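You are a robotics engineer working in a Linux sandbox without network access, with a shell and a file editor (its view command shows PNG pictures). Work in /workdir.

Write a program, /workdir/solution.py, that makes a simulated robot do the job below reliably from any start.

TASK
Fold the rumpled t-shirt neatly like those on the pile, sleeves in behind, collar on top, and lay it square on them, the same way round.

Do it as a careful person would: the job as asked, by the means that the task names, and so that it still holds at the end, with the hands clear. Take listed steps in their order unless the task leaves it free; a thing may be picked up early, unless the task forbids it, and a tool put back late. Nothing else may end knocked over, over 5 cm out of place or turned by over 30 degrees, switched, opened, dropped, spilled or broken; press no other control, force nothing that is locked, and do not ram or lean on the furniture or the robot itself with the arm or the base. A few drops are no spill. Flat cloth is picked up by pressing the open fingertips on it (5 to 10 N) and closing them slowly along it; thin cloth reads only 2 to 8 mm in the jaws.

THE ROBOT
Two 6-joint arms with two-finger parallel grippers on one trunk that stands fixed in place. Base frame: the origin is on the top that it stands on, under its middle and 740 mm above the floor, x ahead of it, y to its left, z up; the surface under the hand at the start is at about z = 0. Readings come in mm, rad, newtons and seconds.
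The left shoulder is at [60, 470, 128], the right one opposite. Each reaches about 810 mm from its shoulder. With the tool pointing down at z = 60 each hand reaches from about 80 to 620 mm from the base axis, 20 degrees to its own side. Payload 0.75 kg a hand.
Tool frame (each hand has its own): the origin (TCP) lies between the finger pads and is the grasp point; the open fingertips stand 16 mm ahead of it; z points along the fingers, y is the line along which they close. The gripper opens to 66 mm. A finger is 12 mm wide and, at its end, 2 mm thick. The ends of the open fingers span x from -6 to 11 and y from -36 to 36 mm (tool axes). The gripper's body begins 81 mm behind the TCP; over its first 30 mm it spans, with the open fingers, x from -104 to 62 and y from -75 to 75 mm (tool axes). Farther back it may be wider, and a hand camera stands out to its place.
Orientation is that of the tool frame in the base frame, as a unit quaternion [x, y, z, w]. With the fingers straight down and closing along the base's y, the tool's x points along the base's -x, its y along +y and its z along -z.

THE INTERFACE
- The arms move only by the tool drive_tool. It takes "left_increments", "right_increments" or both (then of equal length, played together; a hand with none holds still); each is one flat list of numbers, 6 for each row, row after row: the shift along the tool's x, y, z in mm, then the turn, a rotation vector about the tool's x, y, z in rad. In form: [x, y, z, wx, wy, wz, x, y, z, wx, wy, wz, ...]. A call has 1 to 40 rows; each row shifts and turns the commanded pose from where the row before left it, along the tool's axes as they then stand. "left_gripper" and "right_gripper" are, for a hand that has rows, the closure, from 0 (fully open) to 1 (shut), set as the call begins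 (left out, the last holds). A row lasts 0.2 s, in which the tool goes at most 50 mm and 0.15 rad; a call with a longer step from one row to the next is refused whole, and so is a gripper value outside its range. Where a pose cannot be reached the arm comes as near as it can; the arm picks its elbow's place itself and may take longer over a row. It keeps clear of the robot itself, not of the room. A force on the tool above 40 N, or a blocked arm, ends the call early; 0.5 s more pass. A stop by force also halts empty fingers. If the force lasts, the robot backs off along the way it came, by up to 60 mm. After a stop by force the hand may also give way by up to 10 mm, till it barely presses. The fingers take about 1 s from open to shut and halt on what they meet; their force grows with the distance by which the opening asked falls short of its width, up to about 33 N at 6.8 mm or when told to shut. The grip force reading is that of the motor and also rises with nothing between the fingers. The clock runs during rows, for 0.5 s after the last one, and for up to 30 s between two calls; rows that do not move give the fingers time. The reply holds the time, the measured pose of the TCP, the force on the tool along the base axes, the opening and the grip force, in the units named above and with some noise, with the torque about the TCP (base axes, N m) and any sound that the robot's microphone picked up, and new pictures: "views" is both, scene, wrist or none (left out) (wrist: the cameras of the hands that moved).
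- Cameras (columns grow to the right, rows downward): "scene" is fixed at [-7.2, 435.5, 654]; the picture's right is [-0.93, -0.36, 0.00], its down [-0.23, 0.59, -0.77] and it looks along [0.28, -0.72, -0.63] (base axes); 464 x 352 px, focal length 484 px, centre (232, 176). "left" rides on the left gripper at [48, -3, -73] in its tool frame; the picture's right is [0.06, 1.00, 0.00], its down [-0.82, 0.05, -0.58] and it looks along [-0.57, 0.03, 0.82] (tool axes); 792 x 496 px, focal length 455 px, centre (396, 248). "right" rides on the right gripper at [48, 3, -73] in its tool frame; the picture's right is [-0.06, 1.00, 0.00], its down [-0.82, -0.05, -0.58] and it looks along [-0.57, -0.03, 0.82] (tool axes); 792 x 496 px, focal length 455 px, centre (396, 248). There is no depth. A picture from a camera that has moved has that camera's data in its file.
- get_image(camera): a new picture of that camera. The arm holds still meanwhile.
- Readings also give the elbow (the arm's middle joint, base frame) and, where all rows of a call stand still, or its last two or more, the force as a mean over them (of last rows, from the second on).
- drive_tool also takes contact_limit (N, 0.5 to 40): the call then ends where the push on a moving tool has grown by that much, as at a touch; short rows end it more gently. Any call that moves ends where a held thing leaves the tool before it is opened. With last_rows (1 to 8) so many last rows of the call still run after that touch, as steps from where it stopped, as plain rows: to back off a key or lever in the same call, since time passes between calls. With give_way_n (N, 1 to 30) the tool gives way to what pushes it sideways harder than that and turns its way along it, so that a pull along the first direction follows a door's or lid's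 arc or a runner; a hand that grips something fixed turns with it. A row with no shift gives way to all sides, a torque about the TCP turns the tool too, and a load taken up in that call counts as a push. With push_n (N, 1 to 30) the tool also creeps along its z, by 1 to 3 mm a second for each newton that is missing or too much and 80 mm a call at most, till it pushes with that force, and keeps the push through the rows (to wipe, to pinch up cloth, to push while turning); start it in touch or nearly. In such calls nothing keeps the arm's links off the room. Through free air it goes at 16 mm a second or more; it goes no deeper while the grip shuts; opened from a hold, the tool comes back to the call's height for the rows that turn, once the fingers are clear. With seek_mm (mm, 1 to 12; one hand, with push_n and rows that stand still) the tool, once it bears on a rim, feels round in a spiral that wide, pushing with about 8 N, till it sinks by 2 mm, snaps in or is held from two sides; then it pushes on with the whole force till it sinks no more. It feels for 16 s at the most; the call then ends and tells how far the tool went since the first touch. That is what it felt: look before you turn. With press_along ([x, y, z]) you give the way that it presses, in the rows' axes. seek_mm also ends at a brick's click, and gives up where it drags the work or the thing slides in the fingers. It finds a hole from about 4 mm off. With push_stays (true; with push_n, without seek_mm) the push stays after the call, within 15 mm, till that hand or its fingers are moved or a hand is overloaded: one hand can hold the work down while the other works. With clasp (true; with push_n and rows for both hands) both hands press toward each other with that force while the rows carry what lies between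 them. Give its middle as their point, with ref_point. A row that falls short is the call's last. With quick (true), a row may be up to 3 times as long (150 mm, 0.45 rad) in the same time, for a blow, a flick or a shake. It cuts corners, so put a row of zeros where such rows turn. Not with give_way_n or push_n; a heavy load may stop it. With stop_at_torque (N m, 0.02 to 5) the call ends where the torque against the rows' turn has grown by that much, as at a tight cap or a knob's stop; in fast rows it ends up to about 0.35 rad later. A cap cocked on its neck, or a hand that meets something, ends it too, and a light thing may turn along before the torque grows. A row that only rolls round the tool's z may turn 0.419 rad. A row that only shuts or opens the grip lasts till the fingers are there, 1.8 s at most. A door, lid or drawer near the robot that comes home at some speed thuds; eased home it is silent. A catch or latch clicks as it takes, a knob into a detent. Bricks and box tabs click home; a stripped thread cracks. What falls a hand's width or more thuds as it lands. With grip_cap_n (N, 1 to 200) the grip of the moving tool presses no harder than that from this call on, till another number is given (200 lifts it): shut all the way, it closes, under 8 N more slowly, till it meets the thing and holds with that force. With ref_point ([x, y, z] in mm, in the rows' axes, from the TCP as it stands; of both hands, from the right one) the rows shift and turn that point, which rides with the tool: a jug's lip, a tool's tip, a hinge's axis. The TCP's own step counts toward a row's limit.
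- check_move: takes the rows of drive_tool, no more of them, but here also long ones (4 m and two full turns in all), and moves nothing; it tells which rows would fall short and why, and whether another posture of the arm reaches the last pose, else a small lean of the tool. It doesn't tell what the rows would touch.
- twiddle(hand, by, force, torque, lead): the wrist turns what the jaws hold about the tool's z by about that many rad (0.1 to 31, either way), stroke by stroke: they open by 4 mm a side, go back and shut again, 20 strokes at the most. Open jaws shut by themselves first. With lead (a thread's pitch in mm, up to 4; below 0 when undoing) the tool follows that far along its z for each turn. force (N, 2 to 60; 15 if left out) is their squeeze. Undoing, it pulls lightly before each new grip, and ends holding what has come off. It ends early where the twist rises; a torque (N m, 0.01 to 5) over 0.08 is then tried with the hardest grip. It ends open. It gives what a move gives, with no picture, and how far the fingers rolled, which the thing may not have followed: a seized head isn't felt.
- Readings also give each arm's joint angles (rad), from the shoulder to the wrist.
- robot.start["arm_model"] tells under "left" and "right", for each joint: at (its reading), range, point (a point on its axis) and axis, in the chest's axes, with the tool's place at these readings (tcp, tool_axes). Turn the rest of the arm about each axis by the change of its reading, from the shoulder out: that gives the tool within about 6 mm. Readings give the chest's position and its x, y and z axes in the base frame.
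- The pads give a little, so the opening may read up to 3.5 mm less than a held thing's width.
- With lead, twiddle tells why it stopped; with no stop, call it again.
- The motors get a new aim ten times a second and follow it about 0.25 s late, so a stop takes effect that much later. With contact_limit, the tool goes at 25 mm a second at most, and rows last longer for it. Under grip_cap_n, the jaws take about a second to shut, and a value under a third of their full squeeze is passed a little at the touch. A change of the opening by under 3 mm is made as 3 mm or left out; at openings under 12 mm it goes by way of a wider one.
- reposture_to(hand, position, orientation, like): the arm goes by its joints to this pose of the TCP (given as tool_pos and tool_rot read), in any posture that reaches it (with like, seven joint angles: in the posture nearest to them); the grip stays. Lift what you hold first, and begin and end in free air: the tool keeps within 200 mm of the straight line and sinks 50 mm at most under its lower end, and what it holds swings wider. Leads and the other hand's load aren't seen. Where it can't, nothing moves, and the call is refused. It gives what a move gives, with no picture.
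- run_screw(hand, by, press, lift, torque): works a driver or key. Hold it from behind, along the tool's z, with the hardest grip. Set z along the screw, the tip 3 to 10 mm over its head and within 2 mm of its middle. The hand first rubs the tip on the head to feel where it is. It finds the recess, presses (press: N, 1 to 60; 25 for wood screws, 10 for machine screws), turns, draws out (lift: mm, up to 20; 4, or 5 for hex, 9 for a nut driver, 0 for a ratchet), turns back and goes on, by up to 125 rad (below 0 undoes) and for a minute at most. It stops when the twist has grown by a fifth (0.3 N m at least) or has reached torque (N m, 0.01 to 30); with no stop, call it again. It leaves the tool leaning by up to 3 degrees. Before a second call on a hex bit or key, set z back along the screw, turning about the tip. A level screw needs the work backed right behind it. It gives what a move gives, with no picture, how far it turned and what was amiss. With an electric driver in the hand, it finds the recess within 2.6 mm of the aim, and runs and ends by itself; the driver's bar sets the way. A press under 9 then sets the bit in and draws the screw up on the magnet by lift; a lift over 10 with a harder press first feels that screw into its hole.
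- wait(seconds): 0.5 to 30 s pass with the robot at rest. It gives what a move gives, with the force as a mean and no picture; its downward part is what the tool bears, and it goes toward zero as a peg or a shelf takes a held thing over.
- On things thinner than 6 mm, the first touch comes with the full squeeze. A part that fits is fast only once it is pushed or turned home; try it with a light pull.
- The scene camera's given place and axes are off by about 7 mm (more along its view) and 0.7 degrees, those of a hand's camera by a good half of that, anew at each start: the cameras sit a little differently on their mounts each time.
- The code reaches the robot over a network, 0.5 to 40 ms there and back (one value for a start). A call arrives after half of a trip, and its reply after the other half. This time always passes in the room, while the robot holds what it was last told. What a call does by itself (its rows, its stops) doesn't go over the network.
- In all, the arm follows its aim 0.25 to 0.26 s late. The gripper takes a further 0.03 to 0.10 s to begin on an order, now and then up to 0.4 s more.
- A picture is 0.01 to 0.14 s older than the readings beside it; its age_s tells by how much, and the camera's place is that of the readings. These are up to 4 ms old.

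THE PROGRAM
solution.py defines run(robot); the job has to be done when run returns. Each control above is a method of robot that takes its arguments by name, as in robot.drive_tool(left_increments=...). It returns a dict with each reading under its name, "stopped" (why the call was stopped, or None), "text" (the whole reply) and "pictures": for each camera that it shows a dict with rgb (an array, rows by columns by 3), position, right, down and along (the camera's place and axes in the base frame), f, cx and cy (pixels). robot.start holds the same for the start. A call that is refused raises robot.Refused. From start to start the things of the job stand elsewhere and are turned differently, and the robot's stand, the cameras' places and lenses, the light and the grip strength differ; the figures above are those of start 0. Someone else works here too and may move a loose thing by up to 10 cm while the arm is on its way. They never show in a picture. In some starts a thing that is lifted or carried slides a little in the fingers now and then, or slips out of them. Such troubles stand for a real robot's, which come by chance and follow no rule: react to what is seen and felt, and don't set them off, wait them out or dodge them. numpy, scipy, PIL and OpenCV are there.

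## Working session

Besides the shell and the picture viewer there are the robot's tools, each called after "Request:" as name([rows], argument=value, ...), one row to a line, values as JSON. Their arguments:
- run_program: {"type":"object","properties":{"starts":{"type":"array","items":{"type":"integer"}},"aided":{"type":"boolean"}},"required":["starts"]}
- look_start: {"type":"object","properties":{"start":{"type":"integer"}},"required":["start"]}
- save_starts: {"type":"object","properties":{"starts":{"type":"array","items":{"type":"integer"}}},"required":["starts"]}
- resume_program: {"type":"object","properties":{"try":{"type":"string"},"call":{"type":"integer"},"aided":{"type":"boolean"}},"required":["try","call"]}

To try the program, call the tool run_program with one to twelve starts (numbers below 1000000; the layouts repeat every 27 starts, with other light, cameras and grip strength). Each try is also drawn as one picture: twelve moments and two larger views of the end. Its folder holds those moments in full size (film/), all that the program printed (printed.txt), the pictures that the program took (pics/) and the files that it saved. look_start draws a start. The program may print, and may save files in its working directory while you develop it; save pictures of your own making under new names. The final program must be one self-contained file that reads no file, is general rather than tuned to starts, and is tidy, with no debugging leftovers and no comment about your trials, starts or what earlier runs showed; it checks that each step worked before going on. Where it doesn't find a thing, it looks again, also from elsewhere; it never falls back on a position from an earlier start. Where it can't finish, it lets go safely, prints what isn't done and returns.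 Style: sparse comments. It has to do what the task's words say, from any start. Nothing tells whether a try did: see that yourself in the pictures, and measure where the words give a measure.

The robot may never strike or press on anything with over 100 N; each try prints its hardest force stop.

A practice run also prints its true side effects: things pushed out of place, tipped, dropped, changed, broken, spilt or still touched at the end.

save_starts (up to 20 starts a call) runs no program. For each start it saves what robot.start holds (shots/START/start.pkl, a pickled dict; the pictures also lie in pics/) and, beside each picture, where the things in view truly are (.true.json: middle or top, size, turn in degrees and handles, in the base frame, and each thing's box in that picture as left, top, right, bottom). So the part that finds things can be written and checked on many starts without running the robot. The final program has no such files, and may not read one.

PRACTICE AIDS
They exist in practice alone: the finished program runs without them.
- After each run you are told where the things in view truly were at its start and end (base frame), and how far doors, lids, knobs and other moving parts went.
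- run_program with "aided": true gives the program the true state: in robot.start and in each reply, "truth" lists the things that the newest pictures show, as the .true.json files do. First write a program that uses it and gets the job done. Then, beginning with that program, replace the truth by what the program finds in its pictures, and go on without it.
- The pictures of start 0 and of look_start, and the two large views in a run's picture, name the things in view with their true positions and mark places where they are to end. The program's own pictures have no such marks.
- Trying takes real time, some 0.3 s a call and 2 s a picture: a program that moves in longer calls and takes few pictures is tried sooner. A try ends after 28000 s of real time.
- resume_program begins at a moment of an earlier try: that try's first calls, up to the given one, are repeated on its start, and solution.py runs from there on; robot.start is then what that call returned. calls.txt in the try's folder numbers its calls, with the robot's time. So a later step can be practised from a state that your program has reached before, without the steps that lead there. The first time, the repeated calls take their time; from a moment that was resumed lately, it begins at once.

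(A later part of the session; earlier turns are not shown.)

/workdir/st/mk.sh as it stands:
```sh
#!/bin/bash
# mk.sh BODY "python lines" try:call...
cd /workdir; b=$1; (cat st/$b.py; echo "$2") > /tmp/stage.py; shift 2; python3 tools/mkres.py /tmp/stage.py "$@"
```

View /workdir/view/a.png

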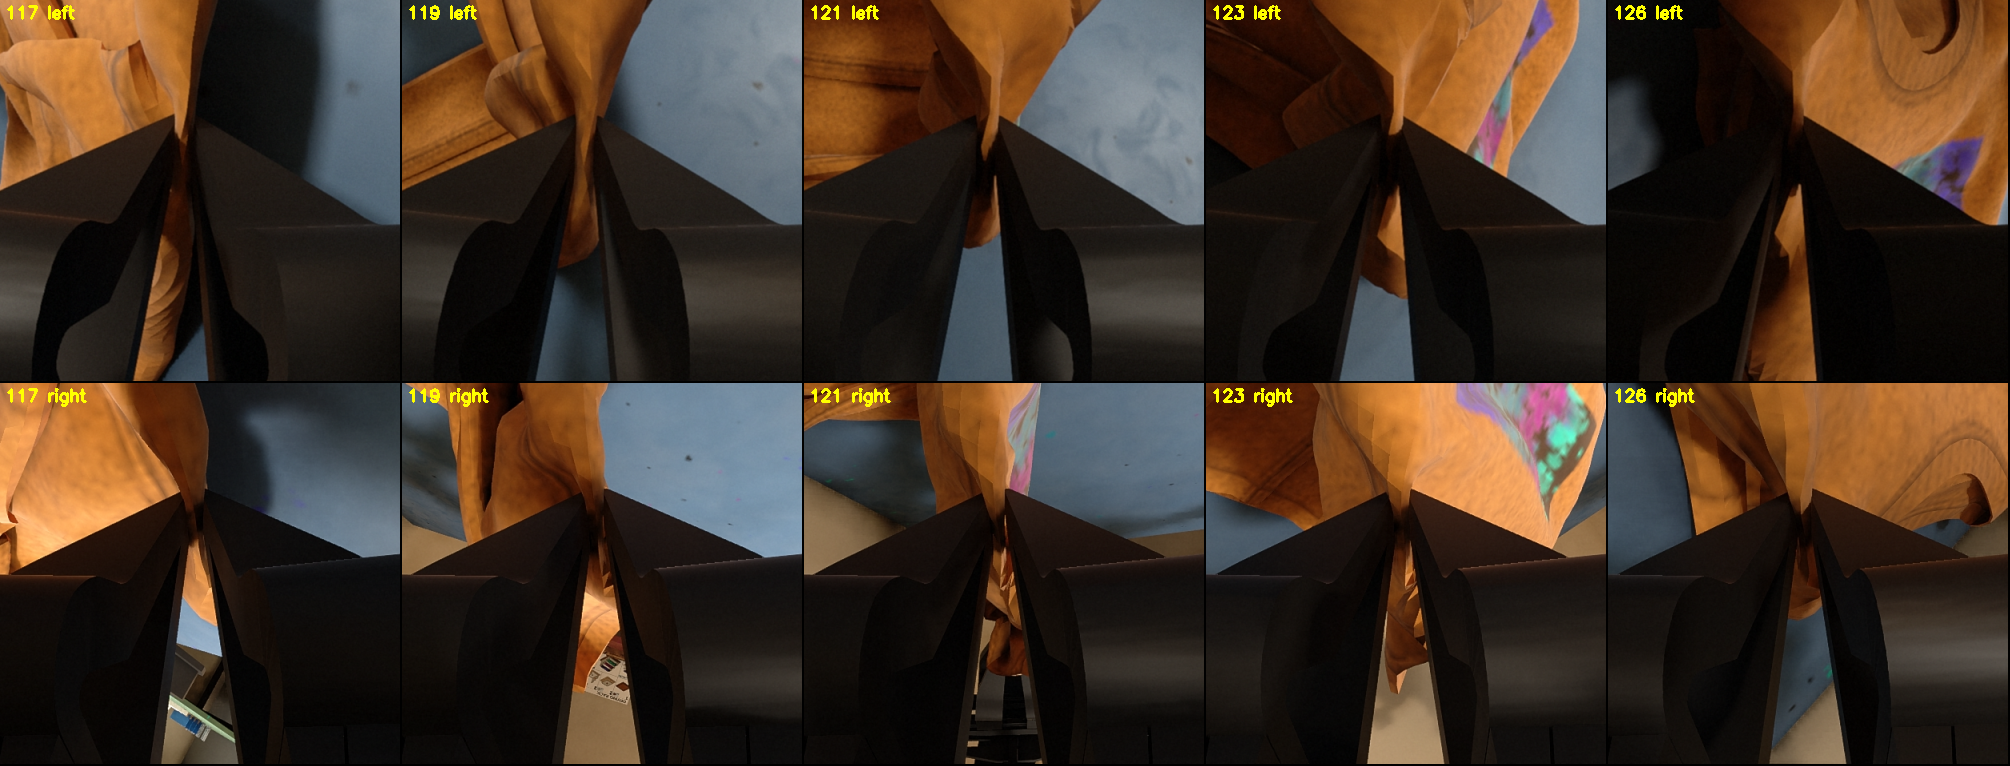

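```bash
cd /workdir && ls && wc -l src/*.py && cat mk.sh && cat src/job.py
```

```text
__pycache__
exp
mk.sh
pics
runs
shots
solution.py
src
src_011
src_014
src_019
src_022
src_023
src_028
src_035
src_036
src_hemover
st
start0
tools
view
   81 src/debug.py
  356 src/hands.py
  324 src/job.py
  311 src/motion.py
  133 src/shape.py
  282 src/vision.py
 1487 total
#!/bin/bash
cd /workdir; if [ $# = 0 ]; then set -- src/motion.py src/vision.py src/shape.py src/hands.py src/job.py src/debug.py; fi
cat "$@" > solution.py; python3 -m py_compile solution.py


class Job(Hands):
    """The shirt is spread, folded at both sides, turned, folded across and laid on the pile."""

    def __init__(self, robot):
        super().__init__(robot)
        self.slack, self.stacked = 1.0, False

    def check(self, error, tolerance, trouble):
        log('check', trouble, np.round(error, 2), tolerance, 'FAILS' * bool(np.abs(error).max() > tolerance))
        expect(np.abs(error).max() <= tolerance * self.slack, trouble)

    def clear_of_pile(self, near, far):
        """The least y at which the table is free between two values of x."""
        edge = along_edges(self.pile.corners(15), 20)
        return max([-200.0, *edge[(edge[:, 0] > near) & (edge[:, 0] < far), 1]])

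    def fetch(self, xy, z=0.0):
        """Brings the shirt to the middle of the table with one hand."""
        def way(arm):
            start, end = arm.bearing(xy), arm.bearing((380, 170))
            return self.plan({arm: [mark(xy, z, start), mark(xy, 400, start), mark((320, 110), 380, end),
                                    mark((380, 170), 60, end)]})

        steps = first_possible(way, sorted(self.arms, key=lambda arm: np.linalg.norm(xy - arm.shoulder[:2])))
        self.park()
        return self.handle(steps)

    def draw_out(self, mask, scores):
        """Lifts the shirt by a tip and trails it out; its far tip is then a corner, and both are laid down taut."""
        left, right = self.arms

        def trail(score):
            xy, ridge = tip_toward(mask, score, 20)
            turn = wrap(1.2 - ridge)
            dump('tip', self.views, mask, [xy], [self.pile.corners()])
            return self.plan({left: [mark(place, z, ridge + share * turn) for place, z, share in (
                (xy, 0, 0), (xy, 190, 0), ((320, 100), 570, 0.3), ((255, 10), 545, 0.5), ((262, 30), 490, 0.6),
                ((365, 290), 240, 1), ((460, min(535, self.left_end - 45)), 35, 1))]})

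        try:
            steps = first_possible(trail, scores)
        except Trouble:
            return self.fetch(GRID.reshape(-1, 2)[np.argmax(depth_in(mask))])
        self.travel({right: self.overhead(right, np.array([350.0, -300.0]), 480)})
        if not (self.pinch(steps[0]) and self.carry(steps[1:])):
            return self.set_down()
        self.views = self.shoot({right: self.overhead(right, np.array([310, 180]))})
        mask, held = self.shirt(), left.mark()
        if mask is None:
            return self.set_down()
        xy, ridge = tip_toward(mask, lambda edge: np.linalg.norm(edge - held[:2], axis=1))
        span, turn = min(np.linalg.norm(xy - held[:2]) + 25, 490), wrap(-QUARTER - ridge)
        dump('laid', self.views, mask, [xy, held]); log('span', span)
        ways = {left: [held], right: [mark(xy, 0, ridge)]}
        for x, y, z, slew in ((320, 200, 185, -0.2), (270, 150, 385, -0.25), (240, 160, 295, -0.3),
                              (360, 190, 155, -0.15), (470, 210, 12, 0)):
            half = ray(QUARTER + slew) * span / 2
            ways[left].append(mark((x, y) + half, z, held[3] + 0.3 + slew))
            ways[right].append(mark((x, y) - half, z, ridge + turn + slew))
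        return self.handle(self.plan(ways))

    def lay_flat(self, grips, across, span, seam, way, lean=0.0):
        """Steps that hang the shirt from its top and its hem and draw it down on the table, collar to the left.

        The grips lie so far across from the shirt's middle line; way is the sense along x in which it is drawn."""
        turn, drop = wrap(QUARTER - seam), across[0] + 245
        centre = min(410.0, self.wall - across[0] - 35) if way > 0 else self.wall - 305
        y = max(15.0, self.clear_of_pile(centre - 160, centre + 160) + 30)

        def swung(far):
            ways = {arm: [mark(xy, 0, seam), mark(xy, 120, seam)] for arm, xy in zip(self.arms, grips)}
            for x, z, share in ((-60, drop + 10, 0.5), (-far, drop, -0.5), (97 - far, drop - 85, 0.2),
                                (across[0] - 35, 32, 0.8), (across[0], 7, 1)):
                lead, back = share * (across[0] - across[1]), (-way * lean * (z < 40), 0)
                upper = (centre + way * x, y + math.sqrt(span ** 2 - lead ** 2))
                ways[self.left].append(mark(upper, z, seam + turn, back))
                ways[self.right].append(mark((centre + way * (x - lead), y), z, seam + turn, back))
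            log('lay flat', np.round(across), span, turn, way, far)
            return self.plan(ways)

        self.reachable({arm: mark(xy, 0, seam) for arm, xy in zip(self.arms, grips)})
        return first_possible(swung, [far for far in (272, 255, 235, 210) if centre - way * far > 80])

    def hang_by_cuff(self, side):
        """Steps that lay the shirt out on its back by a cuff and the hem's corner below it."""
        hem, cuff, seam, out = side
        grips = cuff - 14 * out - 13 * seam, hem - 13 * out + 15 * seam
        dump('side', self.views, None, grips)
        span = np.clip(np.linalg.norm(grips[0] - grips[1]) + 12, 290, 305)
        way = np.sign(out @ normal(seam)) * (-1 if self.print is None else 1)
        return self.lay_flat(grips, (221, 142), span, heading(seam), way)

    def hang_by_shoulder(self, shirt, side):
        """Steps that lay the shirt out smooth on its back by a shoulder and the hem's corner below it."""
        out = side * normal(shirt.axis)
        grips = (shirt.on_edge(side * SHOULDER, side * COLLAR, 12) - 22 * shirt.axis - 4 * out,
                 shirt.on_edge(side * HEM, -side * HEM, 22) + 16 * shirt.axis)
        dump('shoulder', self.views, None, grips, [shirt.corners])
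        return self.lay_flat(grips, (120, 133), 358, heading(shirt.axis), side * (-1 if self.print is None else 1))

    def spread(self, mask):
        """Gets the shirt to lie flat on its back, collar to the left."""
        drawn = nearly = 0
        for _ in range(16):
            shirt, front_up = Shirt(mask), self.print is not None
            log('shirt', *np.round([shirt.cover, shirt.misfit, shirt.length, shirt.width(HEM), heading(shirt.axis), shirt.strain[[COLLAR, -COLLAR, SHOULDER, HEM]].max()], 2), front_up, shirt.has_sleeve(1), shirt.has_sleeve(-1))
            dump('look', self.views, mask, [], [shirt.corners] if shirt.cover > 0.7 else [])
            if front_up and shirt.axis[1] > 0.8 and shirt.is_flat(5):
                if shirt.is_flat(nearly):
                    return shirt
                nearly += 1
            sides = find_sides(mask) if shirt.cover > 0.45 else []
            doubt = {k: shirt.strain[k * HEM] + 0.5 * shirt.strain[k * SHOULDER] - 60 * shirt.has_sleeve(k)
                     + 12 * k * front_up for k in (1, -1)}
            holds = [(self.hang_by_shoulder, shirt, side) for side in sorted(doubt, key=doubt.get) if shirt.is_open()]
            holds += [(self.hang_by_cuff, side) for side in sorted(sides, key=lambda side: side[3][0])]
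            try:
                self.handle(first_possible(lambda hold: hold[0](*hold[1:]), holds))
                drawn = 0
            except Trouble:
                self.set_down()
                with contextlib.suppress(Trouble):
                    self.draw_out(mask, tip_scores(mask, [side[1] for side in sides], drawn))
                self.set_down()
                drawn += 1
            mask = self.find()
        raise Trouble("the shirt does not lie flat")

    def fold_first(self, shirt):
        """Lifts the shirt along the far side's fold, so that this side drops behind, and lays it down on its front."""
        line = self.pile.width / 2 + 4
        shoulder = shirt.on_edge(COLLAR, SHOULDER, (line - HALF[-1, 0]) * 1.17) - 22 * shirt.axis
        hem = shirt.on_edge(HEM, -HEM, HALF[0, 0] - line) + 16 * shirt.axis
        dump('line', self.views, shirt.mask, [shoulder, hem], [shirt.corners]); log('line', np.linalg.norm(shoulder - hem))
        steps = self.lay_flat((shoulder, hem), (line, line), 376, heading(shoulder - hem), -1, 0.4)
        expect(self.handle(steps, 46), "the shirt slipped while its first side was folded")

    def fold_second(self, mask):
        """Lays the other side over the back, by its cuff and its hem's corner."""
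        expect(self.print is None, "the shirt did not turn on to its front")
        edge, points, axis = outline(mask), GRID[mask], ray(QUARTER)
        for _ in range(2):
            along, across = points @ axis, points @ normal(axis)
            rows = np.array([(a, across[np.abs(along - a) < 5].min())
                             for a in np.linspace(along.min() + 40, along.max() - 70, 12)])
            slope, crease = np.polyfit(*rows.T, 1)
            out, axis = normal(axis), unit(axis + slope * normal(axis))
        cuff = edge[np.argmax(edge @ (out + 0.35 * axis))] - 11 * out - 17 * axis
        hem = edge[np.argmax(edge @ (out - axis))] - 12 * out + 15 * axis
        ways, flaps = {}, []
        for arm, xy, less, end, up in ((self.left, cuff, 11, 36, 0), (self.right, hem, 8, 27, 8)):
            flap = xy @ out - (crease + slope * xy @ axis) - (self.pile.width - less)
            ways[arm] = [mark(xy - (flap - 16) * (1 - math.cos(s)) * out + up * s / math.pi * axis,
                              0.68 * flap * math.sin(s) + end * math.sqrt(s / math.pi), heading(axis),
                              0.75 * s / math.pi * out) for s in np.linspace(0, math.pi, 7)]
            flaps.append(flap)
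            log('flap', arm.name, flap)
        dump('half', self.views, mask, [cuff, hem, ways[self.left][-1], ways[self.right][-1]])
        self.check(rows[:, 1] - slope * rows[:, 0] - crease, 10, "the first fold is crooked")
        self.check(flaps[0] - (HALF[CUFF - 1, 0] - self.pile.width / 2 + 4), 28, "the second sleeve does not lie flat")
        self.check(flaps[1] - (HALF[0, 0] - self.pile.width / 2 - 12), 22, "the hem does not lie flat")
        expect(self.handle(self.plan(ways), 32, 24), "the shirt slipped while its second side was folded")

    def strip_place(self):
        """Where both hands can reach both ends of the shirt once its sides are folded in."""
        strip = Slab((min(335.0, self.wall - 280), 100.0), 2.85, LENGTH, self.pile.width)
        while self.pile.outside(along_edges(strip.corners(), 12)).min() < 40:
            strip.centre[1] += 5
        return strip

    def turn_strip(self, mask, strip, place):
        """Slides the strip round by its two ends."""
        local = strip.local(GRID[mask])
        spine = local[np.abs(local[:, 1]) < 7, 0]
        ways = {self.left: [], self.right: []}
        for share in np.linspace(0, 1, 7):
            slab = Slab(strip.centre + share * (place.centre - strip.centre),
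                        strip.yaw + share * wrap(place.yaw - strip.yaw), 0, 0)
            ways[self.left].append(mark(slab.place(spine.max() - 18 + 4 * share), 0, slab.yaw))
            ways[self.right].append(mark(slab.place(spine.min() + 20 - 4 * share), 4, slab.yaw))
        dump('strip', self.views, mask, [way[0] for way in ways.values()], [strip.corners()], z=10.0)
        self.slide(self.plan(ways))

    def align_strip(self):
        """Checks the strip and turns it till its hem points ahead; returns its mask and rectangle."""
        area, place = Slab((self.wall - 290, 210.0), QUARTER, 500, 300, 10.0), self.strip_place()
        for _ in range(4):
            mask = self.find(area)
            axis = np.linalg.eigh(np.cov(GRID[mask].T))[1][:, 1]
            strip, widths = find_strip(mask, axis * np.sign(axis @ ray((QUARTER + place.yaw) / 2)))
            log('strip', strip.length, strip.width, strip.yaw, strip.centre, np.round(widths).astype(int).tolist())
            self.check(strip.length - LENGTH, 22, "the folded sides are bunched up")
            self.check(widths - (self.pile.width - 8), 26, "the sides are not folded straight")
            if abs(wrap(strip.yaw - place.yaw)) < 0.2 and np.linalg.norm(strip.centre - place.centre) < 35:
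                return mask, strip
            self.turn_strip(mask, strip, place)
            area = Slab(place.centre, place.yaw, 490, 260, 10.0)
        raise Trouble("the shirt cannot be turned")

    def edges(self, mask, slab, along, inset):
        """How far to the left of the slab's middle line each hand takes the edge on its own side."""
        local = slab.local(GRID[mask])
        row = local[np.abs(local[:, 0] - along) < 10, 1]
        sides = np.percentile(row, 99.5) - inset, np.percentile(row, 0.5) + inset
        return dict(zip(self.arms, sides if math.cos(slab.yaw) > 0 else sides[::-1]))

    def fold_across(self, mask, strip):
        """Takes the shoulders by both edges and turns them over on to the hem."""
        start, end, ways = strip.length / 2 - 55, 5 - strip.length / 2, {}
        sides = self.edges(mask, strip, start, 12)
        middle = np.mean(list(sides.values()))
        for arm, across in sides.items():
            inwards = arm.side * ray(strip.yaw + QUARTER)
            ways[arm] = [mark(strip.place(start, across), 6, strip.yaw, 0.2 * inwards)]
            for share in np.linspace(0, 1, 10)[1:]:
                s = share * math.pi
                xy = strip.place(start + (end - start) * (1 - math.cos(s)) / 2, across - share * middle)
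                z = 0.4 * (start - end) * math.sin(s) + 12 + 26 * share
                ways[arm].append(mark(xy, z, strip.yaw + arm.side * s, 0.75 * inwards))
        dump('turned', self.views, mask, [way[k] for way in ways.values() for k in (0, -1)], [strip.corners()], z=10.0)
        steps = self.plan(ways)
        expect(self.pinch(steps[0], 42, 9), "the shoulders cannot be pinched")
        steps = self.as_held(steps)
        half = len(steps) * 2 // 3
        expect(self.carry(steps[:half], 30) and self.carry(steps[half:], 25), "the shirt slipped while it was folded across")
        log('at', *[np.round(arm.tips() - steps[-1][arm][:3]) for arm in self.arms])
        self.release(32)

    def stack(self, mask, packet, under, hem):
        """Takes the packet by both edges at the shoulders, all layers together, and lays it on the pile."""
        pile = self.pile
        along = min(packet.length / 2 - 55, packet.local(hem)[0] - 22)
        outer, lower = self.edges(mask, packet, along, 0), self.edges(under, packet, along, 0)
        sides = {arm: arm.side * (min(arm.side * outer[arm], arm.side * lower[arm]) - 11) for arm in self.arms}
        high = pile.top + 175

        def held(slab, along, z, lean=0.7):
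            return {arm: mark(slab.place(along, sides[arm]), z, slab.yaw, -arm.side * lean * ray(slab.yaw + QUARTER))
                    for arm in self.arms}

        first = first_possible(self.reachable, [held(pile, k - packet.length / 2, high) for k in range(24, 100, 12)])
        last = first_possible(self.reachable, [held(pile, along - k, pile.top + 32) for k in range(5, 65, 8)])
        start, end = (pile.local(step[self.left][:2])[0] for step in (first, last))
        midway = Slab((packet.centre + pile.centre) / 2, (packet.yaw + pile.yaw) / 2, 0, 0)
        path = [held(packet, along, 8, 0.15), held(packet, along - 3, 50, 0.5), held(packet, along - 20, 100),
                held(packet, along - 80, high), held(midway, 0, high), first, held(pile, start + 15, pile.top + 125),
                held(pile, end - 22, pile.top + 72), held(pile, end + 3, pile.top + 50), last]
        dump('packet', self.views, mask, list(path[0].values()), [packet.corners(), outline(under)], z=20.0)
        log('along', along, 'outer', *outer.values(), 'lower', *lower.values()); log('lay from', start, 'to', end)
        steps = self.plan({arm: [step[arm] for step in path] for arm in self.arms})
        expect(self.pinch(steps[0], 48, 10), "the folded shirt cannot be pinched")
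        steps = self.as_held(steps)
        lift = min(i for i, step in enumerate(steps) if step[self.left][2] > 99) + 1
        over = max(i for i, step in enumerate(steps) if step[self.left][2] > high - 1) + 1
        for part, speed in ((steps[:lift], 25), (steps[lift:over], 35), (steps[over:], 22)):
            if not self.carry(part, speed):
                self.set_down()
                patch = find_print(self.look_at_pile(), self.wall, pile.centre)
                self.stacked = not patch or pile.outside(patch.centre) > 0 or patch.top > pile.top + 8
                raise Trouble("the folded shirt slipped on its way to the pile")
            log('at', *[np.round(arm.tips() - part[-1][arm][:3]) for arm in self.arms])
        self.release(40)
        self.stacked = True

    def inspect(self, before, packet, patch):
        """Checks the shirt on the pile by its print, and by what it adds to the pile's outline."""
        pile = self.pile
        after = self.look_at_pile()
        dump('done', after, None, [], [pile.corners()], z=pile.top + 18)
        log('pile', pile.centre, pile.yaw, pile.length, pile.width, pile.top)
        laid = find_print(after, self.wall, pile.centre)
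        expect(laid and laid.top > pile.top + 8, "the shirt does not lie on the pile")
        bare = np.any([view.plan(view.table, pile.top + 15) for view in before], axis=0)
        added = grown(grown(footprint(after, pile.top + 15, self.wall) & bare, -2), 2) & filled(pile.corners(120))
        local = pile.local(GRID[added | filled(pile.corners())])
        ahead, left, behind, right = np.r_[local.max(0), -local.min(0)] - np.tile((pile.length, pile.width), 2) / 2
        log('print', pile.local(laid.centre), packet.local(patch.centre), wrap(2 * (laid.yaw - pile.yaw)) / 2, wrap(2 * (patch.yaw - packet.yaw)) / 2, laid.top, patch.top)
        self.check(pile.local(laid.centre) - packet.local(patch.centre), 22, "the shirt lies off the pile's middle")
        self.check(wrap(2 * (laid.yaw - pile.yaw - patch.yaw + packet.yaw)) / 2, 0.2, "the shirt lies askew on the pile")
        self.check([ahead, left, right], 28, "the shirt hangs over the pile's edge")
        self.check(left + right, 45, "the shirt is wider than the pile")
        self.check(behind, 15, "something sticks out at the shirt's fold")

    def fold(self, mask):
        shirt = self.spread(mask)
        self.locate_pile()
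        self.fold_first(shirt)
        self.fold_second(self.find())
        under, strip = self.align_strip()
        self.fold_across(under, strip)
        before = self.locate_pile()
        mask = self.find(Slab(strip.place(-125), strip.yaw, 290, 260, 20.0))
        packet, widths = find_strip(mask, -ray(strip.yaw))
        patch = find_print(self.views, self.wall, packet.centre)
        log('packet', packet.length, packet.width, packet.yaw, np.round(widths).astype(int).tolist())
        expect(self.print is not None and patch, "the shirt's front is not on top")
        self.check(packet.length - self.pile.length - 5, 22, "the folded shirt has not the pile's length")
        self.check(widths - self.pile.width - 5, 25, "the folded shirt has not the pile's width")
        self.check(packet.local(patch.centre)[1] + 6, 20, "the collar is not in the middle")
        self.stack(mask, packet, under, strip.place(-strip.length / 2))
        self.inspect(before, packet, patch)

    def attempt(self):
        self.set_down()
        mask = None
        if self.pile is None:
            self.survey()
            mask = self.shirt()
        if self.stacked:
            self.stacked = not self.fetch(self.pile.centre, self.pile.top + 15)
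            expect(not self.stacked, "the shirt cannot be taken off the pile")
        self.fold(self.find() if mask is None else mask)

    def run(self):
        """Tries till all checks pass, each time a little less strictly. Returns what is still amiss, if anything."""
        for self.slack in (1.0, 1.0, 1.1, 1.2, 1.4, 3.0):
            try:
                return self.attempt()
            except (Trouble, self.robot.Refused, ValueError) as error:
                log('TROUBLE', repr(error), _tb.format_exc() if not isinstance(error, Trouble) else '')
                trouble = str(error)
        return trouble
```

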